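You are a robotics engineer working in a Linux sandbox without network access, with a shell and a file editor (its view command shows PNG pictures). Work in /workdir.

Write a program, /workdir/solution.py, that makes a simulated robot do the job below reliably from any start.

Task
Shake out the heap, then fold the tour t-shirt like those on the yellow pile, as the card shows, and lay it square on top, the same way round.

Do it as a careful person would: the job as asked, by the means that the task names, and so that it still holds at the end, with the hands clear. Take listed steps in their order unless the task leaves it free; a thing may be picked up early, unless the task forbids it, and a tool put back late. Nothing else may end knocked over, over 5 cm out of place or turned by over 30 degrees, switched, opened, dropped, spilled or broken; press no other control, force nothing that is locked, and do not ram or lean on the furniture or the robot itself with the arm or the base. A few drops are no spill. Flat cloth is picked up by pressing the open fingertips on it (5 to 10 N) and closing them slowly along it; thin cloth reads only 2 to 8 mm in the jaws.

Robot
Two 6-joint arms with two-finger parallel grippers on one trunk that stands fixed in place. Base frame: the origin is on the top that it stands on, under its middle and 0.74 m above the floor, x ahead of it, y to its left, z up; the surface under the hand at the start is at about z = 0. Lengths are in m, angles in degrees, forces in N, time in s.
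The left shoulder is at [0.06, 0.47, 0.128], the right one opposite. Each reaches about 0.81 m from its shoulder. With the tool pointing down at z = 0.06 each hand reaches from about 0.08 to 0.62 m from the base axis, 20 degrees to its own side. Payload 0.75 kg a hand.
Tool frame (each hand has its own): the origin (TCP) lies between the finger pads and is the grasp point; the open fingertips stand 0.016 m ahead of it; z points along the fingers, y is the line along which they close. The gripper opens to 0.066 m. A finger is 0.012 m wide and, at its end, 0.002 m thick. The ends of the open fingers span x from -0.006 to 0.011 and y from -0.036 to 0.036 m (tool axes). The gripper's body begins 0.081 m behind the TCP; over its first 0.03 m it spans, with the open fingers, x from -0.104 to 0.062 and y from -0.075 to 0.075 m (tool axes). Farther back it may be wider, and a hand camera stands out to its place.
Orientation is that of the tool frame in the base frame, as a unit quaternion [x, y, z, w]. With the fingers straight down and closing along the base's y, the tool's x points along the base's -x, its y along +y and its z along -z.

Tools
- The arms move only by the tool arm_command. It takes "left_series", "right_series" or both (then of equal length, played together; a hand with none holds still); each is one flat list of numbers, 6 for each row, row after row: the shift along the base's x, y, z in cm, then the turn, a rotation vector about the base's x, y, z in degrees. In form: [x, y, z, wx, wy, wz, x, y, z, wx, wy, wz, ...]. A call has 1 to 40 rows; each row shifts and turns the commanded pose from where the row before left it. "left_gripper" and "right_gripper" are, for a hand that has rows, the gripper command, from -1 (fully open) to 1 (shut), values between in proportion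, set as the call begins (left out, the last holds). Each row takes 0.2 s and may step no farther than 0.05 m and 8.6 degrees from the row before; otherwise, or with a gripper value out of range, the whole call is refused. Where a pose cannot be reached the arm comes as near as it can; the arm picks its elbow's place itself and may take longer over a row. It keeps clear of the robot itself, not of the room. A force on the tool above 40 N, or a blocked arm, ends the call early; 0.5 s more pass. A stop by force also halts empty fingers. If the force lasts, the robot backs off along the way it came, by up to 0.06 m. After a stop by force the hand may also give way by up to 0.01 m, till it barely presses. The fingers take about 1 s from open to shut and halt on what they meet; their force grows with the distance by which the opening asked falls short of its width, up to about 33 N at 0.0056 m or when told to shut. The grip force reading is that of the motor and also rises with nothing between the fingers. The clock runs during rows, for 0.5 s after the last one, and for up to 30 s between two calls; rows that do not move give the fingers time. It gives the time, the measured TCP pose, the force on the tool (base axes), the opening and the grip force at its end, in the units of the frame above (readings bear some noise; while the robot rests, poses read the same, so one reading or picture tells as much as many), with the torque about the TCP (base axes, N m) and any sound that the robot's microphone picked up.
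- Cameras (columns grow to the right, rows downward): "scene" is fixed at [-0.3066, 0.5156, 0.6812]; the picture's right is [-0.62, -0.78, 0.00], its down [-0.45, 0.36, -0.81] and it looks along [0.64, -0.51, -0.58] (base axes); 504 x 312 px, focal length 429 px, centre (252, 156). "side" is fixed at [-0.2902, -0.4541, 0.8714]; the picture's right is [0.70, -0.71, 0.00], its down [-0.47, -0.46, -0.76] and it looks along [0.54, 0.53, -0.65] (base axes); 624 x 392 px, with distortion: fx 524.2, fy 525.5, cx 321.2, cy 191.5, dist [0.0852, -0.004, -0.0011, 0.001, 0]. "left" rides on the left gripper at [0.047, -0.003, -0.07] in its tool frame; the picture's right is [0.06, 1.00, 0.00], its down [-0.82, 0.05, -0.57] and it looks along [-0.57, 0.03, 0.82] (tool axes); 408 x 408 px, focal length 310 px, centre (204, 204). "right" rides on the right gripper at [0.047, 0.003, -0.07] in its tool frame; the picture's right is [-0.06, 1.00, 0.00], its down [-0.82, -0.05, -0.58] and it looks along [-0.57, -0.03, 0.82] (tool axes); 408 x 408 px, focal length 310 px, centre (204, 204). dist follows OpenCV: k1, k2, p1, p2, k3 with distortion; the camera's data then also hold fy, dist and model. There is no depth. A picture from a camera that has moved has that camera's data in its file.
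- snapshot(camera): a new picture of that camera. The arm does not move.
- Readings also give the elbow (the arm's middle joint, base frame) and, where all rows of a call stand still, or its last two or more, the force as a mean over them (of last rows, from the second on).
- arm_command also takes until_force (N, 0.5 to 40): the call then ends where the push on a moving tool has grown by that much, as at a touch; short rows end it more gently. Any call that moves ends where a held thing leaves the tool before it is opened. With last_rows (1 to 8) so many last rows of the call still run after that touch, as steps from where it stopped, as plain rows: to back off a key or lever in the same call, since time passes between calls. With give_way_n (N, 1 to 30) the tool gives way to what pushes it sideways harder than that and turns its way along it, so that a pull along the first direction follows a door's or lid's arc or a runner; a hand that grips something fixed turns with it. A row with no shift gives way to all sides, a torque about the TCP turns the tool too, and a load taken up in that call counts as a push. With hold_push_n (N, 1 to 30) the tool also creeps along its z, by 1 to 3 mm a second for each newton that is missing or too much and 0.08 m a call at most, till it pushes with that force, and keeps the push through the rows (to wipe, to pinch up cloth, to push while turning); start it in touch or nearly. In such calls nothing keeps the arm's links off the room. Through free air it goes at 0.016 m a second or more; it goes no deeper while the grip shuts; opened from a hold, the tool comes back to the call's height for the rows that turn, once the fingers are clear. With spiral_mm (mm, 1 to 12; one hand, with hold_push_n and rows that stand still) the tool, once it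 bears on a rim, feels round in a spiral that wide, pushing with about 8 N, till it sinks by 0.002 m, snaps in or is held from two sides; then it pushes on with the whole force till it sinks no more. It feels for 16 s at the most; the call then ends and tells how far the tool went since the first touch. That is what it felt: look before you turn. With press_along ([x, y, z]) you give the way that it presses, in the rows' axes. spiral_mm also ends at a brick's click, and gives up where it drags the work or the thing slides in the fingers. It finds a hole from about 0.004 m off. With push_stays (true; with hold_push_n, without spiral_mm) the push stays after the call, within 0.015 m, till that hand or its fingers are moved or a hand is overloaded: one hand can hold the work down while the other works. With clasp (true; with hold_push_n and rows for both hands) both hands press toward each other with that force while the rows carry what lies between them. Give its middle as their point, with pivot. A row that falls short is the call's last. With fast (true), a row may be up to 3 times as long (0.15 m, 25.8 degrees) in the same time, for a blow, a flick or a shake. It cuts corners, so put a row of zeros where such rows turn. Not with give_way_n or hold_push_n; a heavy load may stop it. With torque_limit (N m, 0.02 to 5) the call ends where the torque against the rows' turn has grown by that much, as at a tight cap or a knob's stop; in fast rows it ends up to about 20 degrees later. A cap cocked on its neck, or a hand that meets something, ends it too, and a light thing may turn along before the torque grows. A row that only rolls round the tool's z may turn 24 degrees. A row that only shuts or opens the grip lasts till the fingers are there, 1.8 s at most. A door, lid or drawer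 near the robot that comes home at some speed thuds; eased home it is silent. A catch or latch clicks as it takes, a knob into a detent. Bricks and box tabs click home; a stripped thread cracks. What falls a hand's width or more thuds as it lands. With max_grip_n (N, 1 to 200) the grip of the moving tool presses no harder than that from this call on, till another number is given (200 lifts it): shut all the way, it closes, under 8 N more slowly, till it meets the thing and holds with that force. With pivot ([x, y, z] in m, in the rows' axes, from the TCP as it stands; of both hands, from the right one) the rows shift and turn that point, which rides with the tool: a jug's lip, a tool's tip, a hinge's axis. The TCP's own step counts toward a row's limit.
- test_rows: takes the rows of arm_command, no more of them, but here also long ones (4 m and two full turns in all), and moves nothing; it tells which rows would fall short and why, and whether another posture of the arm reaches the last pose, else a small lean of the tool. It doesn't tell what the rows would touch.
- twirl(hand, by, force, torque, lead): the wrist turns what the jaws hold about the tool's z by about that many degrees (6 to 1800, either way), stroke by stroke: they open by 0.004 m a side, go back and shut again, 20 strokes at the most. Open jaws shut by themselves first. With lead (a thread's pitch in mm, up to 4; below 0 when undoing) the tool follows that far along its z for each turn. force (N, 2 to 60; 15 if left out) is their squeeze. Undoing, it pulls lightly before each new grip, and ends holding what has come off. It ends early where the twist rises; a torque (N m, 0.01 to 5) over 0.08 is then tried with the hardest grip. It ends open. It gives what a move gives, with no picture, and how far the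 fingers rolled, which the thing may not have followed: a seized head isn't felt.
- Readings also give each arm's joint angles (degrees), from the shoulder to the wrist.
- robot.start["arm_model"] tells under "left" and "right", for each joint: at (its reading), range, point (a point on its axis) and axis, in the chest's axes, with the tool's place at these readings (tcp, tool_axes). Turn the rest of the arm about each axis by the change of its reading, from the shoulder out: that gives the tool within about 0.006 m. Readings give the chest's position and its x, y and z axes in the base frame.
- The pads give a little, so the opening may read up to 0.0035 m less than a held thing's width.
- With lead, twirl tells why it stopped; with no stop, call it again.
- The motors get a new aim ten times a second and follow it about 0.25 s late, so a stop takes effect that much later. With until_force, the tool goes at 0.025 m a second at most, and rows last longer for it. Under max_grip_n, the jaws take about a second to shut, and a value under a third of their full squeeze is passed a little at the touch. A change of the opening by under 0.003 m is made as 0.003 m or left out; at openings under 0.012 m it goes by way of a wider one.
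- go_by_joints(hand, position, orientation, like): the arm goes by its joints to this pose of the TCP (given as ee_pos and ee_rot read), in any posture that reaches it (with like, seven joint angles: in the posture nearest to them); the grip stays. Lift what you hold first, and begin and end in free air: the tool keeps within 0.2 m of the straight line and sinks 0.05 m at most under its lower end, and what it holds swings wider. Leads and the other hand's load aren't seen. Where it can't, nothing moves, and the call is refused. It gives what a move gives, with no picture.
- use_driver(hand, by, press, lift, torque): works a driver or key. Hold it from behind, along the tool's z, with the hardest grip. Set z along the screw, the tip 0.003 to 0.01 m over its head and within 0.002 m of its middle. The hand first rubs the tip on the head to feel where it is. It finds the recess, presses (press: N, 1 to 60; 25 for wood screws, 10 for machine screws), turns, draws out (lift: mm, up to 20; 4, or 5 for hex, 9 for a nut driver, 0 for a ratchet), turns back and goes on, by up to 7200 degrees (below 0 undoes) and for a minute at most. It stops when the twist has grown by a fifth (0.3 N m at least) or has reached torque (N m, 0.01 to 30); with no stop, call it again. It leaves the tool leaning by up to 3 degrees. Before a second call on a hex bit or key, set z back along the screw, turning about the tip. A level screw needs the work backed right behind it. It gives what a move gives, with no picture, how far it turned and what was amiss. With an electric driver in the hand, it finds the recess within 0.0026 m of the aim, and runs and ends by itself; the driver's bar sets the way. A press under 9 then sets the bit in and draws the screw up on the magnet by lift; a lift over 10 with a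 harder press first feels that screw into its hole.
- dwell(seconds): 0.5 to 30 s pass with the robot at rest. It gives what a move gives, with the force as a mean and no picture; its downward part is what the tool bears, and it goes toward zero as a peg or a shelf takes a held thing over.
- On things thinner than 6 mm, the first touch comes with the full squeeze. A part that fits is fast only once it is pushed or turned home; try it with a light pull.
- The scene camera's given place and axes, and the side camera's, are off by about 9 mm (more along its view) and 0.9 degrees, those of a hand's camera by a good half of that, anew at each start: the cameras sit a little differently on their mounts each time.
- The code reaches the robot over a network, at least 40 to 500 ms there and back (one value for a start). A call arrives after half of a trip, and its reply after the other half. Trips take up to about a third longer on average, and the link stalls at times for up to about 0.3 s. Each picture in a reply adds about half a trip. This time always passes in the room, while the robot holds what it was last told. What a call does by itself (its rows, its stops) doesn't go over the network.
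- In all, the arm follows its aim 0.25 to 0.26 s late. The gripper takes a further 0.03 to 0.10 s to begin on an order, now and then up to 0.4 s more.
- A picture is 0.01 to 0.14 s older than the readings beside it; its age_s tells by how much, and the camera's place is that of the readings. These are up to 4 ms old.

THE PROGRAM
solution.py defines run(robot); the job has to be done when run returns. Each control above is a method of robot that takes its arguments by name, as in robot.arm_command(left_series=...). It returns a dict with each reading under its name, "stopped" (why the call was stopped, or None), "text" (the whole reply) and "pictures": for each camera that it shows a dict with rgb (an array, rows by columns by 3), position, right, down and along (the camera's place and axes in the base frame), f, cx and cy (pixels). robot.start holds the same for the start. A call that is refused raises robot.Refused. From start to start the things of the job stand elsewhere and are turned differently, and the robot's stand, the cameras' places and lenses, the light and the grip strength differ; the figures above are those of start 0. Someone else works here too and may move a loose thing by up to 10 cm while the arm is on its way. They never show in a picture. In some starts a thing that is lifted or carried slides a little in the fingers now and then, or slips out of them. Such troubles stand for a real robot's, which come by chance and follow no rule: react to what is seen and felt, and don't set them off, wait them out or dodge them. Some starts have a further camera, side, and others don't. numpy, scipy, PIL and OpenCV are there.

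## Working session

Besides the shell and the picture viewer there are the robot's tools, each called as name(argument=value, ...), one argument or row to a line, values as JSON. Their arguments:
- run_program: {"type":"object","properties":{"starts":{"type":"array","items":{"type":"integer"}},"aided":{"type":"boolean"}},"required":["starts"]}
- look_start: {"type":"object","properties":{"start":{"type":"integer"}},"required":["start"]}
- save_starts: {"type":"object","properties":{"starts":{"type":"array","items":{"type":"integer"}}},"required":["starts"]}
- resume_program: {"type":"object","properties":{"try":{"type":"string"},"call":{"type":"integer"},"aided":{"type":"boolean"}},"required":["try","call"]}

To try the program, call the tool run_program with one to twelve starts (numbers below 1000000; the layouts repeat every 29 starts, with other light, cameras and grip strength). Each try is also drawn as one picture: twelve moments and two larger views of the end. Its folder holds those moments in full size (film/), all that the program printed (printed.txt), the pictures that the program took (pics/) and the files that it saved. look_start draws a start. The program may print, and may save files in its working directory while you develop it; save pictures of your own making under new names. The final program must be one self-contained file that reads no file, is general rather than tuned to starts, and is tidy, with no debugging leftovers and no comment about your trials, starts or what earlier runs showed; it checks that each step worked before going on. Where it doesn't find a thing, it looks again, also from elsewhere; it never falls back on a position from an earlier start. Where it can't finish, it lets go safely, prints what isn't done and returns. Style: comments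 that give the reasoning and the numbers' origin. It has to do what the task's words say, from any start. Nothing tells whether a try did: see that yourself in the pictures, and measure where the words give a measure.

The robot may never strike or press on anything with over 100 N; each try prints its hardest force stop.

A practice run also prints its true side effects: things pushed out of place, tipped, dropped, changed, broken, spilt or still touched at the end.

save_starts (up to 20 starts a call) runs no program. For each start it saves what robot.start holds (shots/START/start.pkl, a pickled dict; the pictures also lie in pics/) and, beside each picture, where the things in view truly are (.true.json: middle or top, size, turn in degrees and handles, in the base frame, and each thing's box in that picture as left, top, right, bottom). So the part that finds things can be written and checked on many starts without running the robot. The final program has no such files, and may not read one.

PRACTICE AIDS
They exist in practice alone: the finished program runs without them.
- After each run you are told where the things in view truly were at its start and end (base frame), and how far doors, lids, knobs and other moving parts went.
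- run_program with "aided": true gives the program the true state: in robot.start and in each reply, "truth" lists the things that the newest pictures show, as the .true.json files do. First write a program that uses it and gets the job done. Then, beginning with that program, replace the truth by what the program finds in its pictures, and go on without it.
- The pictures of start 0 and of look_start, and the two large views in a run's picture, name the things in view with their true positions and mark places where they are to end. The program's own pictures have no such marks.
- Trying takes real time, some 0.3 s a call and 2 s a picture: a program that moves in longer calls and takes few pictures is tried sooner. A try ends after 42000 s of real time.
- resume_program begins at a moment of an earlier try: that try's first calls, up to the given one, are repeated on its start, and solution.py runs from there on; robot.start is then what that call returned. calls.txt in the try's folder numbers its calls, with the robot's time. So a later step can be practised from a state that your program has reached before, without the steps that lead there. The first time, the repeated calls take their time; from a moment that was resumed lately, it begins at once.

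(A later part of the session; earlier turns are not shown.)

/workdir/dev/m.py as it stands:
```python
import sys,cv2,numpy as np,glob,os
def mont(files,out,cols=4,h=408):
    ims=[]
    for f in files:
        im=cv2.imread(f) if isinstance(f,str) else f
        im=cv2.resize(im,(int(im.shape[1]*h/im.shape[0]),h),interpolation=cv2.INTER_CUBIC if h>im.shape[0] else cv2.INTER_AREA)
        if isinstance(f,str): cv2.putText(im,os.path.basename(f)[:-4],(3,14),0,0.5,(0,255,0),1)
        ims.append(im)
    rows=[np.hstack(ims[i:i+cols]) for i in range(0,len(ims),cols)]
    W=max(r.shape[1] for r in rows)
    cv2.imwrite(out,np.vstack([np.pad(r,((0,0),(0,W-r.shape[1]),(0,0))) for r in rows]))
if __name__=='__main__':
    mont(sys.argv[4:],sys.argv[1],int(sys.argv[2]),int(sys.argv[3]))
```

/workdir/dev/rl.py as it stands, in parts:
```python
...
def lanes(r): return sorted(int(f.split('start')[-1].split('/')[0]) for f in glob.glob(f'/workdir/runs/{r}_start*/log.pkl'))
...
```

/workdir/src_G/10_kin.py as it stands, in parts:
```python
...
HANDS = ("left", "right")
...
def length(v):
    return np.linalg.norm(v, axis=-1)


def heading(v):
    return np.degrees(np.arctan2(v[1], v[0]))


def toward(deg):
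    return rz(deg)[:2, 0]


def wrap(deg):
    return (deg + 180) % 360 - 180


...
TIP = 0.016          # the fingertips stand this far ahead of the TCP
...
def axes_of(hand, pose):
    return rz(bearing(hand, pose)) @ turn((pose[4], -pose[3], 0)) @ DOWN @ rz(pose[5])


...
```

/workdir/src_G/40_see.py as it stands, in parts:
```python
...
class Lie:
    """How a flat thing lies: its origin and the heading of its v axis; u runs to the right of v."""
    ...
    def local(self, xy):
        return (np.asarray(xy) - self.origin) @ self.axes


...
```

```bash
cd /workdir/dev; cat rl.py; cat lib.py; python3 rl.py 024
```

```text
from lib import *
def L(n,r='007'): return read_log(f'/workdir/runs/{r}_start{n}/log.pkl' if r[0]=='0' else f'/tmp/{r}{n}.pkl')
def lanes(r): return sorted(int(f.split('start')[-1].split('/')[0]) for f in glob.glob(f'/workdir/runs/{r}_start*/log.pkl'))
if __name__=='__main__':
  for n in eval(sys.argv[2]) if len(sys.argv)>2 else lanes(sys.argv[1]):
    G=L(n,sys.argv[1]); o=['== %d wall %.0f min sim %.0f:'%(n,(G[-1][2]-G[0][2])/60,G[-1][1])]
    for k,t,w,a,r in G:
        if k!='note':
            if r.get('stopped'): o.append('STOP(%s)'%r['stopped'][:40])
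            if 'out of reach' in r.get('text',''): o.append('REACH')
            continue
        if a[0]=='cal': o.append('cal(%d,%.2f)'%(r['fit'][0],r['fit'][1]*1e3))
        if a[0]=='pinch': o.append('%.0f:P[%s]'%(t,' '.join('%s%.1f'%(h[0],r['w'][h]*1e3) for h in r['w'])))
        if a[0]=='look' and r['truth'] and a[1] not in('trail','hang','drag'): o.append('L[%s %.2f]'%(a[1][:5] if a[1]!='spread' else '',r['truth'].get('lies_open',-1)))
        if a[0]=='spread': o.append('m%.2f%s%s'%(r['matched'],'^' if r['up'] else '','r%.1f'%r['rough'] if r.get('rough',9)<3 else ''))
        if a[0]=='trouble': o.append('T(%s)'%r['text'][:40])
        if a[0]=='say': o.append(str(a[1]))
        if a[0]=='error': o.append('|'.join(r['text'].strip().split('\n')[-4:]))
    print(*o)
import os
os.environ.setdefault('OPENBLAS_NUM_THREADS','1')
import glob,pickle,json,sys,time
for _f in sorted(glob.glob('/workdir/src/[1-8]*.py')): exec(compile(open(_f).read(),_f,'exec'))
np.set_printoptions(precision=3,suppress=True,linewidth=220)
sys.path.insert(0,'/workdir/dev')
from m import mont
exec(open('/workdir/dev/logged.py').read())
== 87 wall 251 min sim 584: cal(1561,0.27) L[ 0.17] m0.17 26:P[l9.0] 223 41:P[l3.2] 511 54:P[r2.1] ENDS L[keep 0.60] B61/-150 L[ 0.61] 76:P[l2.1] 483 88:P[r3.0] ENDS L[keep 0.53] B105/-47 L[ 0.54] 112:P[l3.0] 470 124:P[r3.7] ENDS L[keep 0.52] B27/-41 L[ 0.52] 153:P[l3.0] 499 166:P[r2.1] ENDS L[keep 0.51] A174/-45 184:P[l2.3] L[ 0.74] m0.62 side 207:P[l2.5 r0.0] L[ 0.75] m0.71 side 220:P[l2.5 r0.0] L[ 0.75] m0.74 233:P[l0.0] L[ 0.75] 248:P[l6.7] 227 263:P[l3.2] 463 278:P[l3.9] 472 292:P[l2.3] 518 305:P[r1.6] ENDS L[keep 0.45] B144/-28 L[ 0.45] 328:P[l2.3] 501 341:P[r3.0] ENDS L[keep 0.58] B45/-160 L[ 0.58] 364:P[l2.8] 485 376:P[r2.3] ENDS L[keep 0.51] B112/-53 L[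 0.51] 399:P[l2.3] 504 411:P[r2.8] ENDS L[keep 0.58] B59/-146 L[ 0.58] 434:P[l3.5] 499 447:P[r3.0] ENDS L[keep 0.58] A168/-37 466:P[l1.8] L[ 0.81] m0.72 side 488:P[l2.3 r2.3] L[ 0.85] m0.85 side 511:P[l2.5 r2.1] L[ 0.86] m0.84r2.7 side 534:P[l2.3 r3.0] L[ 0.87] m0.90r1.9 side 557:P[l2.5 r2.8] L[ 0.87] m0.86r1.9 side 580:P[l2.5 r2.5] END wall
== 88 wall 251 min sim 683: cal(1586,0.32) L[ 0.17] m0.18 23:P[l8.8] 262 38:P[l2.2] 501 50:P[r2.4] ENDS L[keep 0.60] A170/-47 73:P[l2.0] L[ 0.89] m0.77r1.7 side 95:P[l2.4 r2.2] L[ 0.88] m0.96r1.8 side 116:P[l2.4 r1.6] L[ 0.87] m0.94r2.0 side 138:P[l2.6 r1.8] L[ 0.86] m0.90r2.1 side 160:P[l2.8 r1.6] L[ 0.86] m0.95r2.2 side 182:P[l2.2 r1.6] L[ 0.85] m0.89r2.2 side 204:P[l2.4 r1.8] L[ 0.85] m0.86r2.3 side 226:P[l2.8 r1.6] L[ 0.85] m0.87r2.3 side 247:P[l2.4 r1.6] L[ 0.83] m0.82 sleeve 269:P[l2.8] 488 281:P[r2.2] ENDS L[keep 0.64] A210/-58 300:P[l2.8] L[ 0.87] m0.66^r2.6 side 322:P[l2.2 r2.4] L[ 0.83] m0.67r2.7 side 344:P[l2.2 r1.6] L[ 0.88] m0.98r1.8 side 366:P[l2.4 r1.8] L[ 0.93] m1.03r1.8 side 388:P[l2.4 r1.6] L[ 0.93] m1.12r1.2 side 410:P[l2.0 r1.6] L[ 0.91] m1.11r1.5 side 432:P[l2.2 r1.8] L[ 0.90] m1.01r1.6 side 453:P[l1.8 r1.8] L[ 0.87] m0.93r2.1 side 475:P[l1.8 r1.8] L[ 0.84] m0.77r2.4 sleeve 497:P[l2.2] 537 510:P[r2.4] ENDS L[keep 0.67] A204/-59 528:P[l2.8] L[ 0.93] m0.94^r1.4 side 550:P[l1.6 r3.2] L[ 0.94] m1.12r2.1 side 573:P[l2.4 r1.6] L[ 0.90] m1.03r2.0 side 595:P[l2.8 r1.8] L[ 0.91] m1.03r1.9 side 622:P[l2.0 r1.6] L[ 0.89] m1.03r1.9 side 644:P[l2.2 r0.8] T(the cloth has slipped out) pile1 L[ 0.18] m0.18 tip 676:P[l5.2] END wall
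== 93 wall 107 min sim 245: cal(1586,0.29) L[ 0.17] m0.17 24:P[l10.1] 248 39:P[l2.5] 526 52:P[r2.8] ENDS L[keep 0.59] A221/-73 71:P[l2.5] L[ 0.92] m0.88^ side 94:P[l2.5 r2.2] L[ 0.91] m1.00r1.4 side 117:P[l2.5 r2.5] L[ 0.91] m0.96r2.4 side 140:P[l2.5 r2.2] L[ 0.97] m1.18r0.8 m1.18r0.8 162:P[l2.5 r2.2] L[side- 0.75] m0.75 m0.75 178:P[l2.5 r2.2] L[side1 0.49] O470[168, 188, 217] 199:P[l2.5 r2.5] c[-26, -10] L[hem 0.28] O250[198, 208, 218] pile1 223:P[l5.6 r7.8] off[0, 8] th38 out[3, 2, 15, -5] L[laid 0.24] top50 DONE
== 94 wall 180 min sim 476: cal(1715,0.34) L[ 0.17] m0.17 26:P[l4.0] 236 41:P[l2.2] 492 53:P[r2.0] ENDS L[keep 0.63] A186/-49 72:P[l1.8] L[ 0.88] m0.89r1.8 side 95:P[l2.2 r2.5] L[ 0.93] m0.96r1.2 side 117:P[l2.5 r2.2] L[ 0.91] m0.95r1.4 side 140:P[l2.5 r2.2] L[ 0.91] m0.97r1.3 side 166:P[l2.2 r2.5] L[ 0.93] m1.29^r2.4 side 189:P[l2.5 r2.5] L[ 0.95] m1.10^r1.9 side 211:P[l2.2 r2.2] L[ 0.97] m1.08^r1.8 side 234:P[l3.5 r2.0] L[ 0.90] m1.04r2.2 side 257:P[l1.8 r3.0] L[ 0.92] m1.10^r2.1 sleeve 279:P[l2.5] 510 292:P[r2.7] ENDS L[keep 0.56] A199/-63 311:P[l2.5] L[ 0.84] m0.75^ side 333:P[l3.0 r2.5] L[ 0.81] m0.69^ side 355:P[l2.2 r2.2] L[ 0.92] m1.10r1.3 side 378:P[l2.2 r2.2] L[ 0.96] m1.08r0.6 m1.08r0.6 400:P[l2.5 r2.5] L[side- 0.74] m0.80 m0.80 415:P[l2.0 r2.2] L[side1 0.51] O470[178, 197, 218] 430:P[l4.0 r3.2] c[0, 0] L[hem 0.30] O258[200, 210, 214] pile1 460:P[l8.0 r9.0] off[10, 21] th30 out[1, -7, 17, -2] L[laid 0.24] top76 DONE
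== 97 wall 214 min sim 468: cal(1589,0.29) L[ 0.17] m0.20 28:P[l10.8] 262 43:P[l2.7] 495 56:P[r2.7] ENDS L[keep 0.60] A200/-49 85:P[l6.2] L[ 0.81] m0.67 side 109:P[l2.7 r1.1] L[ 0.86] m0.81 side 132:P[l3.0 r2.4] L[ 0.95] m1.06r0.7 m1.06r0.7 156:P[l2.4 r3.0] L[side- 0.72] m0.75 m0.75 172:P[l3.0 r2.2] L[side1 0.49] O478[172, 188, 208] 190:P[l4.1 r1.9] c[-17, -3] L[hem 0.28] O254[198, 208, 206] pile1 216:P[l8.9 r8.4] off[23, 29] th30 out[0, 1, 26, 9] L[laid 0.25] top45 T(the shirt does not lie square on the pil) pile0 back 247:P[l7.0] 342 269:P[l6.2] 477 284:P[l2.4] 496 297:P[r2.7] ENDS L[keep 0.61] B241/-216 L[ 0.61] 322:P[l1.9] 525 335:P[r3.8] ENDS L[keep 0.59] A212/-63 355:P[l3.0] L[ 0.95] m1.03r0.8 m1.03r0.8 379:P[l2.4 r2.7] L[side- 0.74] m0.58 m0.58 395:P[l3.0 r1.6] L[side1 0.52] O475[187, 194, 213] 417:P[l5.9 r1.9] c[-17, 20] L[hem 0.28] O257[208, 208, 212] pile1 445:P[l7.3 r8.6] off[12, 21] th46 out[-5, 1, 16, 2] L[laid 0.22] top75 DONE
== 99 wall 135 min sim 280: cal(1578,0.30) L[ 0.17] m0.18 26:P[l9.2] 240 40:P[l2.3] 512 53:P[r2.3] ENDS L[keep 0.55] B67/-130 L[ 0.55] 77:P[l2.2] 468 90:P[r2.2] ENDS L[keep 0.70] B15/-235 L[ 0.70] 112:P[l2.3] 468 125:P[r2.2] ENDS L[keep 0.70] B257/-260 L[ 0.70] 150:P[l1.7] 525 162:P[r2.2] ENDS L[keep 0.56] A202/-63 180:P[l2.4] L[ 0.96] m1.13r0.5 m1.13r0.5 204:P[l2.4 r2.3] L[side- 0.75] m0.73 m0.73 218:P[l2.8 r2.8] L[side1 0.53] O475[193, 203, 216] 234:P[l1.9 r3.1] c[-7, 7] L[hem 0.30] O252[208, 209, 215] pile1 258:P[l8.0 r9.2] off[-3, 14] th34 out[6, 2, -4, 0] L[laid 0.26] top48 DONE
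== 100 wall 207 min sim 482: cal(1247,0.26) L[ 0.17] m0.18 25:P[l9.9] 231 39:P[l1.9] 483 54:P[l3.2] 499 66:P[r2.2] ENDS L[keep 0.51] B142/-23 L[ 0.52] 90:P[l2.5] 501 102:P[r0.0] L[ 0.35] m0.29 114:P[l10.6] 211 129:P[l2.1] 490 141:P[r1.9] ENDS L[keep 0.50] B63/-23 L[ 0.50] 163:P[l1.8] 490 175:P[r2.2] ENDS L[keep 0.58] B53/-134 L[ 0.58] 198:P[l3.0] 460 213:P[l2.4] 504 225:P[r1.9] ENDS L[keep 0.54] B61/-91 L[ 0.54] 248:P[l2.9] 470 260:P[r4.3] ENDS L[keep 0.55] A147/-47 279:P[l3.0] L[ 0.78] m0.58 side 300:P[l2.9 r1.8] L[ 0.85] m0.75 side 321:P[l2.9 r2.5] L[ 0.87] m0.81r1.9 side 344:P[l2.7 r2.1] L[ 0.91] m1.03r1.1 side 366:P[l2.7 r3.7] L[ 0.92] m1.02r1.3 side 388:P[l2.5 r2.4] L[ 0.95] m1.21r0.5 m1.21r0.5 411:P[l2.5 r2.4] L[side- 0.75] m0.78 m0.78 425:P[l2.7 r2.5] L[side1 0.52] O471[198, 201, 218] 444:P[l5.8 r2.9] c[9, -2] L[hem 0.28] O249[210, 211, 216] pile1 466:P[l7.9 r7.0] off[5, 11] th37 out[-2, -1, 11, -1] L[laid 0.25] top58 DONE
== 101 wall 250 min sim 708: cal(1523,0.45) L[ 0.17] m0.18 23:P[l8.7] 211 42:P[l2.7] 507 54:P[r2.3] ENDS L[keep 0.52] B39/-125 L[ 0.52] 78:P[l2.3] 491 95:P[r4.2] ENDS L[keep 0.56] A160/-59 114:P[l2.3] L[ 0.89] m0.88r1.7 side 136:P[l2.7 r1.9] L[ 0.80] m0.77 side 158:P[l3.0 r1.9] L[ 0.93] m1.06r1.2 side 180:P[l3.0 r1.5] L[ 0.92] m1.04r2.0 side 202:P[l3.4 r1.9] L[ 0.91] m1.07r1.8 side 223:P[l2.7 r2.3] L[ 0.91] m1.08r1.7 side 244:P[l3.0 r1.9] L[ 0.87] m1.04 side 265:P[l3.0 r1.9] L[ 0.87] m1.00r2.0 side 287:P[l3.0 r2.7] L[ 0.87] m0.96r2.0 sleeve 310:P[l2.3] 484 322:P[r2.3] ENDS L[keep 0.57] A156/-55 341:P[l2.3] L[ 0.84] m0.68 side 363:P[l3.0 r2.3] L[ 0.86] m0.70 side 386:P[l2.7 r2.7] L[ 0.87] m0.73r2.9 side 409:P[l2.7 r3.0] L[ 0.86] m0.73 side 431:P[l2.7 r3.0] L[ 0.86] m0.72 side 453:P[l2.7 r2.7] L[ 0.85] m0.70 side 475:P[l2.7 r3.0] L[ 0.85] m0.68 side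 497:P[l2.7 r2.7] L[ 0.84] m0.70 side 520:P[l2.7 r3.0] L[ 0.84] m0.66 sleeve 542:P[l1.9] 491 554:P[r2.3] ENDS L[keep 0.57] B231/-201 L[ 0.57] 578:P[l2.3] 501 590:P[r2.7] ENDS L[keep 0.65] A188/-57 609:P[l2.3] L[ 0.83] m0.83^ side 630:P[l2.7 r2.3] L[ 0.92] m1.04r1.3 side 653:P[l2.3 r2.3] L[ 0.97] m1.19r0.5 m1.19r0.5 676:P[l0.0 r2.3] L[ 0.96] m1.19r0.5 688:P[l1.5 r2.3] L[side- 0.76] m0.79 m0.79 703:P[l2.3 r1.5] END wall
== 103 wall 250 min sim 706: cal(1671,0.28) L[ 0.17] m0.20 30:P[l8.3] 256 46:P[l2.9] 509 59:P[r1.8] ENDS L[keep 0.53] A162/-69 79:P[l1.8] L[ 0.83] m0.60r2.5 side 104:P[l2.6 r2.6] L[ 0.84] m0.66r2.8 side 128:P[l2.3 r3.1] L[ 0.87] m0.87r2.0 side 152:P[l2.6 r2.6] L[ 0.88] m1.02r1.7 side 181:P[l2.3 r2.6] L[ 0.88] m1.00r1.8 side 205:P[l1.8 r2.6] L[ 0.89] m0.90r1.6 side 229:P[l1.8 r2.6] L[ 0.95] m1.19^r0.7 side 254:P[l3.1 r2.6] L[ 0.97] m1.12r0.6 m1.12r0.6 278:P[l0.0 r2.9] L[ 0.98] m1.09r0.6 292:P[l0.0 r2.9] L[ 0.98] m1.05r0.6 306:P[l0.0 r2.6] T(a pinch came up empty) pile1 L[ 0.99] m1.07r0.7 side 324:P[l2.3 r2.1] L[ 0.98] m1.19r0.7 m1.19r0.6 348:P[l0.0 r2.3] L[ 0.98] m1.14r0.8 362:P[l0.0 r3.1] L[ 0.98] m1.15r0.9 376:P[l0.0 r3.1] T(a pinch came up empty) pile1 L[ 0.98] m1.14r0.8 side 394:P[l1.8 r2.1] L[ 0.96] m1.13r0.5 m1.13r0.5 419:P[l1.3 r2.3] L[side- 0.75] m0.85 m0.85 435:P[l2.1 r2.1] L[side1 0.52] O468[186, 210, 228] 452:P[l2.6 r3.1] c[-6, -14] L[hem 0.31] O252[213, 218, 225] pile1 481:P[l7.3 r8.1] off[-9, 35] th31 out[14, 2, 2, 7] L[laid 0.27] top53 T(the shirt does not lie square on the pil) pile0 back 513:P[l3.9] 358 530:P[l2.9] 493 543:P[r2.3] ENDS L[keep 0.64] B61/-173 L[ 0.64] 568:P[l2.1] 467 581:P[r2.9] ENDS L[keep 0.68] B227/-220 L[ 0.69] 606:P[l1.8] 537 620:P[r2.1] ENDS L[keep 0.63] A184/-57 640:P[l3.1] L[ 0.91] m0.98r1.6 side 665:P[l1.6 r2.3] L[ 0.85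] m0.57 side 690:P[l2.3 r2.9] END wall
== 110 wall 251 min sim 598: cal(1305,0.29) L[ 0.17] m0.19 24:P[l9.1] 221 39:P[l2.6] 536 51:P[r2.4] ENDS L[keep 0.61] B122/-172 L[ 0.61] 73:P[l2.4] 486 85:P[r2.4] ENDS L[keep 0.56] A168/-32 103:P[l2.6] L[ 0.84] m0.50 side 126:P[l2.9 r2.4] L[ 0.77] m0.83^ side 148:P[l2.9 r2.4] L[ 0.82] m0.94 side 170:P[l1.9 r1.7] L[ 0.95] m1.01r0.6 m1.02r0.6 191:P[l2.6 r2.4] L[side- 0.73] m0.70 m0.70 206:P[l2.4 r2.4] L[side1 0.47] O474[158, 184, 204] 221:P[l3.1 r3.1] c[12, -6] L[hem 0.27] O252[194, 198, 206] pile1 246:P[l8.9 r7.0] off[-1, 24] th34 out[0, -1, 8, -3] L[laid 0.24] top44 T(the shirt does not lie square on the pil) pile0 back 269:P[l6.2] 353 289:P[l6.7] 495 301:P[r2.2] ENDS L[keep 0.59] B67/-95 L[ 0.59] 324:P[l3.1] 440 339:P[l3.6] 456 354:P[l3.4] 477 366:P[r2.4] ENDS L[keep 0.64] B289/-243 L[ 0.65] 389:P[l2.6] 501 402:P[r2.4] ENDS L[keep 0.59] A180/-45 424:P[l4.8] L[ 0.83] m0.64 side 447:P[l3.6 r2.4] L[ 0.89] m0.91r2.2 side 469:P[l3.1 r2.4] L[ 0.84] m0.81^ side 491:P[l4.3 r3.4] L[ 0.89] m0.94r1.5 side 514:P[l3.4 r2.6] L[ 0.93] m1.02r1.4 side 536:P[l3.6 r1.9] L[ 0.96] m1.02r1.0 m1.02r1.0 559:P[l2.4 r2.4] L[side- 0.72] m0.63 m0.63 573:P[l3.6 r1.9] L[side1 0.51] O478[189, 194, 207] 589:P[l3.4 r2.6] c[6, -7] END wall
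== 112 wall 207 min sim 465: cal(1401,0.36) L[ 0.17] m0.18 24:P[l9.0] 208 44:P[l6.9] 530 57:P[r2.1] ENDS L[keep 0.65] B50/-172 L[ 0.65] 79:P[l2.3] 471 91:P[r1.6] ENDS L[keep 0.68] B132/-67 L[ 0.68] 113:P[l1.6] 479 125:P[r1.6] ENDS L[keep 0.38] B0/-23 L[ 0.37] 150:P[l2.3] 436 168:P[l2.5] 487 181:P[r2.1] ENDS L[keep 0.70] B91/-162 L[ 0.70] 203:P[l2.5] 476 215:P[r2.3] ENDS L[keep 0.58] A147/-51 234:P[l1.6] L[ 0.87] m0.90^ side 256:P[l2.3 r2.3] L[ 0.89] m0.93^ side 278:P[l2.5 r2.3] L[ 0.95] m1.13^r1.4 side 300:P[l2.8 r2.3] L[ 0.96] m1.24^r0.9 side 322:P[l2.3 r2.3] L[ 0.90] m0.91r1.5 side 344:P[l2.3 r2.3] L[ 0.87] m0.86r1.8 side 366:P[l2.3 r2.3] L[ 0.94] m1.16r0.8 m1.16r0.8 393:P[l3.0 r4.6] L[side- 0.70] m0.80 m0.80 407:P[l2.3 r2.3] L[side1 0.48] O473[171, 185, 207] 422:P[l3.2 r3.2] c[-3, 14] L[hem 0.28] O250[190, 199, 211] pile1 448:P[l8.5 r7.8] off[0, 10] th40 out[4, -1, -7, -2] L[laid 0.24] top44 DONE
== 115 wall 251 min sim 648: cal(1667,0.27) L[ 0.17] m0.20 36:P[l9.6] 222 52:P[l3.0] 519 66:P[r1.9] ENDS L[keep 0.59] B49/-154 L[ 0.59] 93:P[l2.2] 521 106:P[r2.2] ENDS L[keep 0.54] A152/-69 128:P[l1.9] L[ 0.89] m0.98r1.8 side 154:P[l2.2 r2.2] L[ 0.90] m0.90r1.5 side 179:P[l1.9 r2.2] L[ 0.91] m0.89r1.5 side 204:P[l3.0 r2.2] L[ 0.95] m1.01r1.0 m1.01r1.0 233:P[l1.9 r2.2] L[side- 0.72] m0.55 m0.55 251:P[l3.0 r2.6] L[side1 0.45] O466[146, 173, 207] 271:P[l3.3 r2.6] c[-3, -21] L[hem 0.26] O252[123, 201, 203] pile1 303:P[l5.9 r3.7] L[stack 0.24] O247[121, 201, 187] pile1 329:P[l6.3 r6.7] off[1, 9] th56 out[-3, 11, -9, -11] L[laid 0.21] top68 T(the shirt does not lie square on the pil) pile0 back 366:P[l7.0] 360 383:P[l3.0] 497 397:P[r3.3] ENDS L[keep 0.58] B61/-163 L[ 0.58] 424:P[l3.0] 486 438:P[r1.9] ENDS L[keep 0.67] B237/-251 L[ 0.66] 465:P[l3.0] 518 479:P[r2.2] ENDS L[keep 0.63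] A176/-49 501:P[l2.2] L[ 0.73] m0.41 sleeve 525:P[l3.0] 513 540:P[r2.2] ENDS L[keep 0.65] A221/-79 562:P[l1.9] L[ 0.89] m0.84^ side 587:P[l2.6 r4.4] L[ 0.87] m0.74^r2.1 side 613:P[l2.6 r3.3] L[ 0.82] m0.64^ side 638:P[l2.6 r3.3] END wall
```

```bash
cd /workdir/dev; cat > r47.py <<'E'
# all side lays: type, pinch slants, before / after
from r5 import *
def lays(rounds=('021','022','024')):
  rows=[]
  for r in rounds:
    for n in lanes(r):
      G=L(n,r); prev=None; rel=None; pin={}; sp_prev=None; spots=None; cur=None; pile=None
      for k,t,w,a,rep in G:
        if k!='note': continue
        if a[0]=='pile': pile=rep
        if a[0]=='spots': spots=rep['spots']
        if a[0]=='pinch': pin.update({h:(rep['pose'][h],spots[h],rep['w'][h]) for h in rep['w']})
        if a[0]=='release': rel=rep
        if a[0]=='spread':
            if cur is not None and 'after' not in cur: cur['after']=rep
            sp_prev=rep
        if a[0]=='look' and rep.get('truth') and 'own_corners' in rep['truth']:
            tr=rep['truth']
            if a[1]=='spread' and rel is not None and rel['w']['left']>0 and rel['w']['right']>0 and rel['w']['left']<.01 and len(pin)==2 and prev:
                tip=lambda h,p:(p[:3]+TIP*axes_of(h,p)[:,2])[:2]
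                l,q=tip('left',rel['pose']['left']),tip('right',rel['pose']['right']); sp=length(l-q)
                if sp<.42 and l[0]>.42:
                    C=np.array(tr['own_corners'])[:,:2]; i=length(C-l).argmin(); j=length(C-q).argmin()
                    pl,pr=tip('left',pin['left'][0]),tip('right',pin['right'][0]); line=heading(pl-pr)
                    kind='first' if prev[0]=='keep' else 'same' if (pl[0]>.38 and pr[0]>.33 and abs(wrap(line-80))<30) else 'flip' if (pl[0]<.25 and pr[0]<.25 and pl[1]>pr[1]) else 'other'
                    d=dict(r=r,n=n,t=t,kind=kind,ij=(i,j),before=prev[1],tr=tr,span=sp,pspan=length(pl-pr),sb=sp_prev,pl=pl,pr=pr,l=l,q=q,pile=pile,rel=rel,pin=dict(pin))
                    for h in HANDS:
                        R=axes_of(h,pin[h][0]); d['skew'+h[0]]=wrap(2*(heading(R[:,1])-line-90))/2; d['lean'+h[0]]=np.degrees(np.arcsin(R[:2,2]@toward(line)))
                    rows.append(d); cur=d
            if a[1] in('spread','keep'): prev=(a[1],tr); rel=None if a[1]=='spread' else rel
  return rows
if __name__=='__main__':
    rows=lays(); pickle.dump([{k:v for k,v in d.items() if k!='pile'} for d in rows],open('/tmp/lays2.pkl','wb'))
    last=None
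    for d in rows:
        if (d['r'],d['n'])!=last: print('\n%s %d:'%(d['r'],d['n']),end=' '); last=d['r'],d['n']
        print('%s%s[%+.0f %+.0f]%.0f'%({'first':'1','same':'s','flip':'F','other':'o'}[d['kind']],'' if d['ij'] in((2,1),(3,0)) else '!',d['skewr'],d['leanr'],d['tr']['lies_open']*100),end=' ')
E
python3 r47.py
```

```text
021 34: 1[-0 -0]84 s[-1 +18]92 F[+1 +0]95 
021 36: 1[-11 -0]86 s[-0 +18]87 s[-15 +6]89 s[-15 +6]86 s[-30 +10]90 s[-15 +12]90 s[-29 +10]95 
021 39: 1[-5 +0]90 s[-30 +16]95 
021 42: 1[+30 -0]91 s[-30 +21]91 s[-29 +21]91 F[-0 +0]97 F[-0 -6]94 s[-45 +17]96 
021 43: 1![-11 -6]67 1[-12 -0]71 
021 45: 1[+8 -0]88 s[-16 +12]89 s[+0 +6]97 
021 46: 1![-10 +24]60 
021 49: 1[+17 -6]92 s[-15 +12]93 s[-15 +12]94 F[+0 +0]92 
021 54: o[+0 -0]90 F[-1 +0]86 s[-15 +6]89 s[+1 +6]92 s[+1 +6]93 
021 57: 1[+9 -0]84 s[-30 +21]90 s[-45 +17]94 s[-30 +16]97 
022 58: 1[+18 +0]77 s[-15 +23]96 F[+0 +0]94 
022 59: 1[+30 -15]72 1![+13 -0]89 1[+5 +0]86 s[-45 +24]89 s[-29 +10]91 
022 60: 1![-4 -12]82 1[+4 -0]77 s[+0 +0]93 
022 61: 1[+12 -0]82 s[-0 +6]89 s[+0 +12]91 s[+0 +12]93 s[+0 +0]92 s[+0 +0]95 s[+1 +0]95 F[+0 +0]89 s[-0 +0]92 1[-1 -0]91 F[-0 +0]91 s[+0 +12]92 s[-0 +0]95 F[+0 +0]90 
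022 62: 1[-12 -12]71 1[+5 -30]80 1[-16 -0]83 F[+0 +0]85 F[+0 +6]80 F[+0 +0]94 
022 64: 1![-5 -0]75 
022 67: 1![+5 -24]61 1![-4 -12]71 
022 73: 1[+25 -0]83 s[-44 +17]92 s[-15 +23]92 s[-44 +17]94 
022 77: 1![+14 -23]90 
022 82: 1[+12 +0]79 F[+0 +0]95 
022 84: 1[+5 -0]76 1[+3 -0]84 s[-0 +0]88 s[-1 +0]88 s[-0 +0]94 
022 85: 1![+1 -0]78 1[-14 -6]86 s[-44 +13]89 F[-1 +0]93 s[-44 +13]97 s[-45 +21]98 
024 87: 1[+3 -0]74 1[+15 -0]81 s[-30 +21]85 s[-15 +17]86 s[-15 +17]87 s[-14 +17]87 
024 88: 1[+23 -0]89 s[-30 +21]88 s[-44 +17]87 s[-30 +21]86 s[-45 +13]86 s[-44 +13]85 s[-29 +16]85 s[-44 +17]85 s[-29 +21]83 1[+28 -5]87 F[-0 +0]83 s[-44 +17]88 s[-30 +10]93 s[-30 +16]93 s[-30 +5]91 s[-29 +21]90 s[-30 +10]87 s[-30 +10]84 1[+21 -0]93 F[-0 +0]94 s[-44 +17]90 s[-30 +5]91 s[-44 +17]89 
024 93: 1[+15 -0]92 F[+0 +0]91 s[-30 +10]91 s[-30 +21]97 
024 94: 1[+1 -0]88 s[-15 +12]93 s[-15 +12]91 s[-15 +6]91 F[-0 +0]93 s[-15 +6]95 s[-30 +10]97 F[+0 +0]90 F[+0 +0]92 1[+24 -16]84 s[-45 +21]81 F[-0 +0]92 s[-29 +10]96 
024 97: 1[-2 -0]81 s[-30 +16]86 s[-15 +12]95 1[+6 -0]95 
024 99: 1[+9 +0]96 
024 100: 1[+9 -24]78 s[-45 +21]85 s[-15 +6]87 s[-30 +21]91 s[-15 +23]92 s[-15 +17]95 
024 101: 1[+13 -23]89 s[-44 +21]80 s[-30 +10]93 s[-29 +10]92 s[-29 +5]91 s[-29 +10]91 s[-44 +13]87 s[-45 +13]87 s[-29 +10]87 1[+13 -29]84 s[-44 +13]86 s[-44 +17]87 s[-44 +17]86 s[-58 +12]86 s[-44 +17]85 s[-44 +17]85 s[-44 +13]84 s[-44 +17]84 1[+9 -6]83 F[+0 +0]92 s[-44 +13]97 
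024 103: 1[+40 -0]83 s[+0 +6]84 s[+0 +6]87 s[-0 +18]88 s[-0 +12]88 s[+0 +6]89 F[-1 +0]95 F[+0 +0]97 s[-30 +21]98 s[+0 +6]96 1[+28 +0]91 s[-30 +21]85 
024 110: 1[+24 -22]84 F[+0 +0]77 F[-1 +0]82 s[-44 +17]95 1[+33 -10]83 s[-30 +21]89 F[+0 +0]84 F[-0 +0]89 s[-45 +17]93 s[-44 +17]96 
024 112: 1[+1 -12]87 s[+0 +0]89 s[-0 +0]95 s[+0 +0]96 F[-0 +0]90 s[+0 +6]87 s[+0 +0]94 
024 115: 1[+38 -9]89 s[-44 +17]90 s[-44 +17]91 s[-44 +17]95 1[+13 +0]73 1[-3 -0]89 s[-29 +16]87 s[-44 +21]82 
```

```bash
cd /workdir/dev; python3 r5.py 024 "[88]" "o>.78" 6
```

```text
23
```

View /workdir/view/a.jpg

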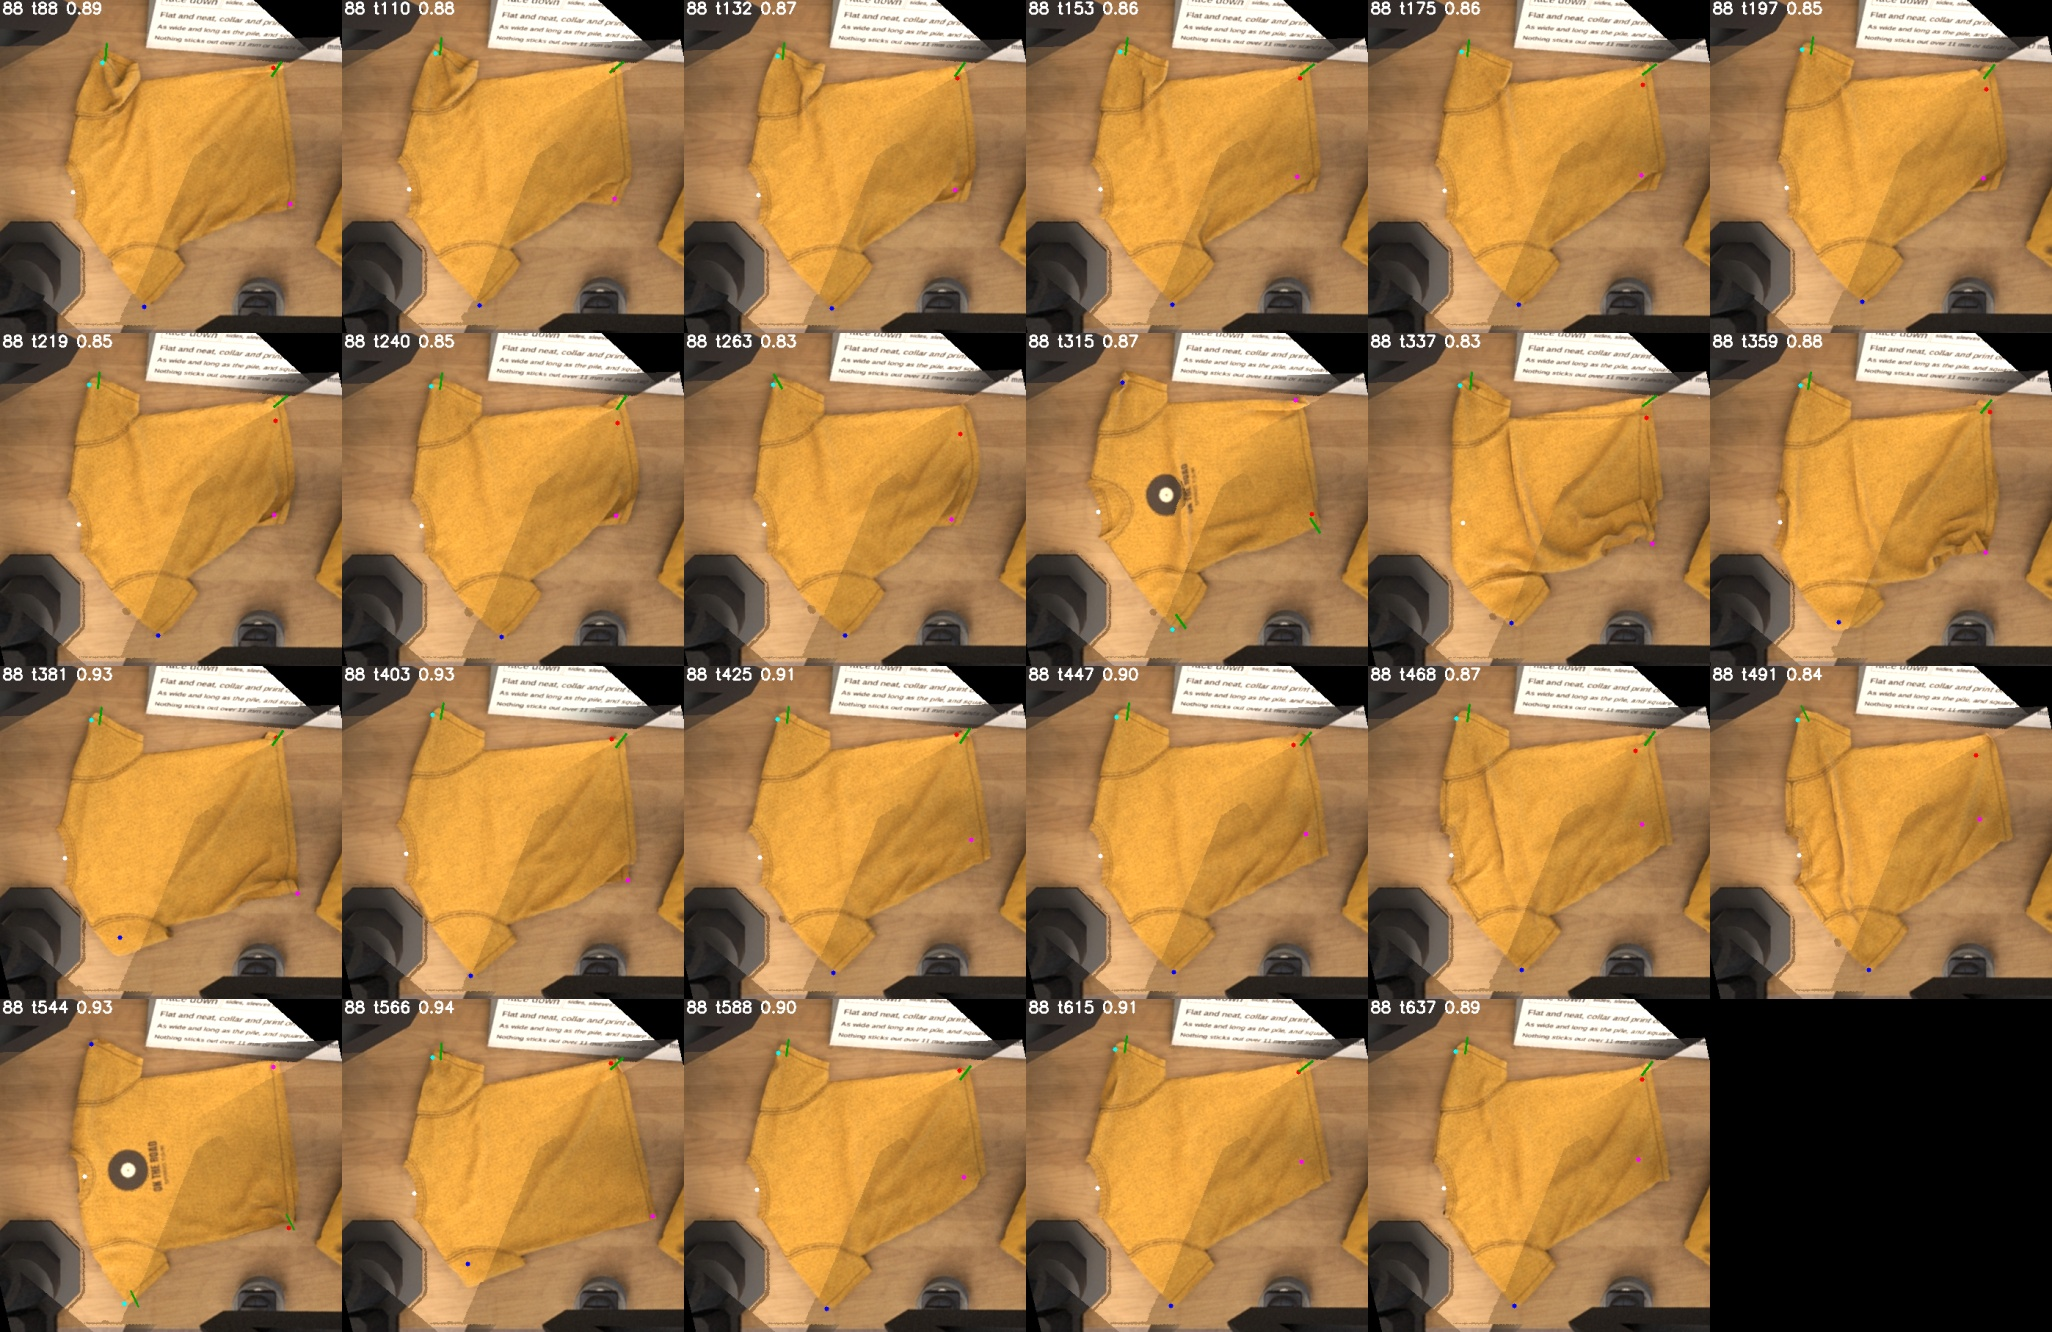

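```bash
cd /workdir/dev; cat > r48.py <<'E'
# defects after side lays vs slant
from r5 import *
rows=pickle.load(open('/tmp/lays2.pkl','rb'))
out=[]
for d in rows:
    if d['ij'] not in((2,1),(3,0)) or 'after' not in d: continue
    i,j=d['ij']; C=np.array(d['tr']['own_corners'])[:,:2]; B=np.array(d['before']['own_corners'])[:,:2]
    lie=Lie(*d['after']['lie']); 
    if abs(wrap(lie.way-90))>30: continue
    uv=lambda p:lie.local(p)*1e3
    fh=uv(C[j])-(168,0); nh=uv(C[1-j])-(-168,0); fs=uv(C[i])-(271,365); ns=uv(C[5-i])-(-271,365); nk=uv(np.array(d['tr']['neck'][:2]))-(0,459)
    # true corner relative to the pinch: along outward diag
    sp=d['pin']['right'][1]; 
    tuck0=None
    if 'inner' in sp:
        line=heading(d['pl']-d['pr']); f=Lie(sp['inner'],line); tuck0=f.local(B[j])*1e3
    sl=d['skewr']-d['leanr']
    out.append(dict(d,fh=fh,nh=nh,fs=fs,ns=ns,nk=nk,t0=tuck0,sl=sl))
pickle.dump(out,open('/tmp/lays3.pkl','wb'))
def show(sel,name):
    if not sel: return
    a=lambda k:np.array([d[k] for d in sel])
    print('%-22s n%3d open %.0f->%.0f  P95 %.2f | nearhem>40: %.2f  mean'%(name,len(sel),100*np.mean([d['before']['lies_open'] for d in sel]),100*np.mean([d['tr']['lies_open'] for d in sel]),np.mean([d['tr']['lies_open']>=.945 for d in sel]),np.mean(length(a('nh'))>40)),a('nh').mean(0).round(),'| farhem',a('fh').mean(0).round(),'| nearsl>35 %.2f'%np.mean(length(a('ns'))>35),'farsl>25 %.2f'%np.mean(length(a('fs'))>25),'neck>15 %.2f'%np.mean(a('nk')[:,1]<-15))
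for kind in('first','flip'): show([d for d in out if d['kind']==kind],kind)
S=[d for d in out if d['kind']=='same']
for lo,hi in((-15,9),(-35,-15),(-48,-35),(-56,-48),(-99,-56)):
    show([d for d in S if lo<d['sl']<=hi],'same %d..%d'%(lo,hi))
print('true corner near pinch')
good=lambda d:d['t0'] is not None and length(d['t0']-(17,-17))<14
for kind in('first','flip'): show([d for d in out if d['kind']==kind and good(d)],kind)
for lo,hi in((-15,9),(-35,-15),(-48,-35),(-56,-48),(-99,-56)):
    show([d for d in S if lo<d['sl']<=hi and good(d)],'same %d..%d'%(lo,hi))
print('not')
for kind in('first','flip','same'): show([d for d in out if d['kind']==kind and not good(d)],kind)
E
python3 r48.py
```

```text
first                  n 45 open 60->84  P95 0.04 | nearhem>40: 0.67  mean [40. 40.] | farhem [-19.  37.] | nearsl>35 0.29 farsl>25 0.40 neck>15 0.27
flip                   n 29 open 89->90  P95 0.17 | nearhem>40: 0.31  mean [19. 19.] | farhem [-13.  13.] | nearsl>35 0.24 farsl>25 0.31 neck>15 0.24
same -15..9            n 26 open 89->92  P95 0.27 | nearhem>40: 0.69  mean [39. 49.] | farhem [-16.  22.] | nearsl>35 0.12 farsl>25 0.12 neck>15 0.04
same -35..-15          n 23 open 89->90  P95 0.13 | nearhem>40: 0.61  mean [47. 39.] | farhem [-20.  23.] | nearsl>35 0.17 farsl>25 0.04 neck>15 0.04
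same -48..-35          n 22 open 89->91  P95 0.27 | nearhem>40: 0.59  mean [54. 33.] | farhem [-15.  18.] | nearsl>35 0.14 farsl>25 0.00 neck>15 0.05
same -56..-48          n 13 open 88->90  P95 0.15 | nearhem>40: 0.62  mean [40. 40.] | farhem [-20.  25.] | nearsl>35 0.00 farsl>25 0.15 neck>15 0.08
same -99..-56          n 36 open 88->89  P95 0.19 | nearhem>40: 0.64  mean [45. 46.] | farhem [-31.  13.] | nearsl>35 0.08 farsl>25 0.17 neck>15 0.06
true corner near pinch
same -15..9            n  9 open 90->92  P95 0.33 | nearhem>40: 0.78  mean [53. 37.] | farhem [-2.  2.] | nearsl>35 0.22 farsl>25 0.33 neck>15 0.00
same -35..-15          n  6 open 90->93  P95 0.33 | nearhem>40: 0.00  mean [11. 15.] | farhem [-5.  4.] | nearsl>35 0.50 farsl>25 0.17 neck>15 0.00
same -48..-35          n  6 open 89->93  P95 0.17 | nearhem>40: 0.67  mean [42. 21.] | farhem [-1.  6.] | nearsl>35 0.33 farsl>25 0.00 neck>15 0.00
same -56..-48          n  5 open 90->92  P95 0.40 | nearhem>40: 0.20  mean [ 5. 16.] | farhem [-6. 12.] | nearsl>35 0.00 farsl>25 0.40 neck>15 0.20
same -99..-56          n 11 open 90->93  P95 0.55 | nearhem>40: 0.18  mean [12. 15.] | farhem [-1. 11.] | nearsl>35 0.09 farsl>25 0.36 neck>15 0.09
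not
first                  n 45 open 60->84  P95 0.04 | nearhem>40: 0.67  mean [40. 40.] | farhem [-19.  37.] | nearsl>35 0.29 farsl>25 0.40 neck>15 0.27
flip                   n 29 open 89->90  P95 0.17 | nearhem>40: 0.31  mean [19. 19.] | farhem [-13.  13.] | nearsl>35 0.24 farsl>25 0.31 neck>15 0.24
same                   n 83 open 88->89  P95 0.13 | nearhem>40: 0.75  mean [54. 51.] | farhem [-30.  24.] | nearsl>35 0.06 farsl>25 0.02 neck>15 0.05
```

```bash
cd /workdir/dev; cat > r49.py <<'E'
from r5 import *
out=pickle.load(open('/tmp/lays3.pkl','rb')); last=None
for d in out:
    if (d['r'],d['n'])!=last: print('\n%s %d:'%(d['r'],d['n']),end=' '); last=d['r'],d['n']
    t=d['t0']*((-1,1) if d['kind']=='flip' else (1,1))-(17,-17) if d['t0'] is not None else (0,0)
    print('%s%s%.0f%s%s%s%s'%({'first':'1','same':'s','flip':'F','other':'o'}[d['kind']],'' if d['kind']=='first' else '(%.0f,%.0f)'%tuple(t),d['tr']['lies_open']*100,'h' if length(d['nh'])>40 else '','n' if length(d['ns'])>35 else '','f' if length(d['fs'])>25 else '','c' if d['nk'][1]<-15 else ''),end=' ')
E
python3 r49.py
```

```text
021 34: 184h s(-4,25)92 F(-1,-5)95 
021 36: 186h s(-22,10)87h s(-31,7)89h s(-27,-0)86h s(-31,-2)90h s(-21,-4)90h s(-16,-4)95 
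021 39: 190f s(-6,14)95 
021 42: 191 s(-6,31)91h s(-11,34)91 F(-1,4)97 F(16,-13)94n s(-12,10)96 
021 43: 171hn 
021 45: 188hf s(-6,7)89nf s(2,9)97 
021 49: 192n s(-3,10)93n s(-3,9)94n F(-8,5)92f 
021 54: o(-23,57)90h F(-18,41)86hnc s(-24,38)89c s(-23,37)92 s(-25,31)93 
021 57: 184hnc s(-9,5)90c s(-7,8)94 s(5,14)97 
022 58: 177nfc s(-3,21)96 F(7,-1)94 
022 59: 172hf 186f s(-1,1)89h s(-5,16)91h 
022 60: 177hc s(-9,21)93 
022 61: 182h s(7,17)89h s(-1,26)91h s(-3,29)93h s(-10,29)92n s(-12,29)95h s(-23,20)95 F(-14,7)89hn s(-18,2)92h 191hf F(6,13)91h s(-2,3)92h s(-5,4)95h F(-30,25)90h 
022 62: 171hn 180hnf 183nc F(-2,1)85f F(-14,5)80hnfc F(-16,15)94f 
022 73: 183hfc s(-17,13)92h s(5,17)92 s(2,22)94n 
022 82: 179c F(10,2)95f 
022 84: 176hnc 184hf s(-3,6)88hf s(-3,2)88hnf s(8,1)94hf 
022 85: 186h s(-40,-7)89h F(10,12)93 s(7,0)97h s(5,2)98 
024 87: 174c 181hn s(-13,27)85h s(-17,26)86h s(-18,31)87h s(-20,34)87h 
024 88: 189hf s(-1,16)88h s(-12,12)87h s(-21,12)86h s(-25,19)86h s(-38,15)85h s(-39,10)85h s(-45,12)85h s(-44,12)83h 187hf F(-22,8)83hc s(-39,7)88hn s(-12,-1)93n s(-1,11)93h s(-2,28)91h s(-2,25)90h s(-18,32)87h s(-32,34)84h 193c F(9,25)94n s(-5,17)90h s(0,22)91h s(-19,19)89h 
024 93: 192 F(-6,1)91hc s(-10,2)91hn s(-8,3)97 
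024 94: 188h s(-10,10)93 s(-5,20)91h s(-8,22)91h F(8,12)93n s(-8,22)95n s(-9,14)97n F(-4,0)90f F(-1,3)92hf 184hf s(-0,8)81nfc F(9,5)92 s(-11,5)96 
024 97: 181hc s(-13,8)86c s(-8,8)95 195 
024 99: 196 
024 100: 178h s(-52,35)85h s(-29,-7)87h s(-20,-4)91h s(-1,-0)92h s(4,6)95 
024 101: 189h s(-21,-4)80fc s(9,-2)93h s(13,10)92h s(5,20)91h s(2,20)91h s(2,22)87h s(-6,22)87h s(-5,22)87h 184h s(-23,-7)86h s(-16,-10)87h s(-27,-14)86h s(-37,-13)86h s(-36,-10)85h s(-40,-11)85h s(-41,-7)84h s(-38,-12)84h 183nfc F(2,2)92 s(-3,-7)97 
024 103: 183hf s(-13,30)84h s(-15,28)87h s(-15,27)88h s(-20,26)88h s(-19,21)89hc F(-7,1)95 F(9,-8)97 s(4,5)98 s(4,7)96 191fc s(-8,1)85hf 
024 110: 184hnf F(3,8)77fc F(8,4)82c s(-9,4)95 183hnf s(-9,8)89f F(3,4)84nc F(11,-4)89f s(-17,-2)93f s(-4,7)96f 
024 112: 187h s(-27,-5)89h s(-18,7)95h s(-14,4)96 F(-9,-1)90h s(-3,-2)87hn s(-1,-1)94h 
024 115: 189f s(-3,11)90f s(-1,14)91f s(1,14)95 173hn 189h s(7,20)87h s(-5,28)82h 
```

```bash
cd /workdir/dev; cat > r50.py <<'E'
from rl import *
import collections
for r in('009','010','011','021','022','024'):
    c=collections.Counter()
    for n in lanes(r)[:4]:
        last=None
        f=open(f'/workdir/runs/{r}_start{n}/log.pkl','rb')
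        while True:
            try: k,t,w,a,rep=pickle.load(f)
            except Exception: break
            if k=='arm_command': last=rep
            if k=='snapshot' and a['camera'] in HANDS and last and .001<last[a['camera']+'_width']<.0045:
                p=last[a['camera']+'_ee_pos']; c[a['camera'],'low' if p[2]<.06 else 'high','far' if p[0]>.4 else 'near']+=1
    print(r,dict(c))
E
python3 r50.py
```

```text
009 {('right', 'low', 'far'): 3, ('left', 'low', 'near'): 3, ('right', 'low', 'near'): 4, ('left', 'low', 'far'): 3}
010 {('left', 'low', 'far'): 12, ('right', 'low', 'far'): 12, ('left', 'low', 'near'): 15, ('right', 'low', 'near'): 15, ('left', 'high', 'near'): 2, ('right', 'high', 'near'): 2}
011 {('left', 'low', 'near'): 6, ('right', 'low', 'near'): 4}
021 {('left', 'low', 'near'): 7, ('right', 'low', 'near'): 5, ('right', 'high', 'near'): 1, ('right', 'low', 'far'): 1}
022 {('left', 'low', 'near'): 3, ('right', 'low', 'near'): 3}
024 {('left', 'low', 'near'): 4, ('right', 'low', 'near'): 4}
```

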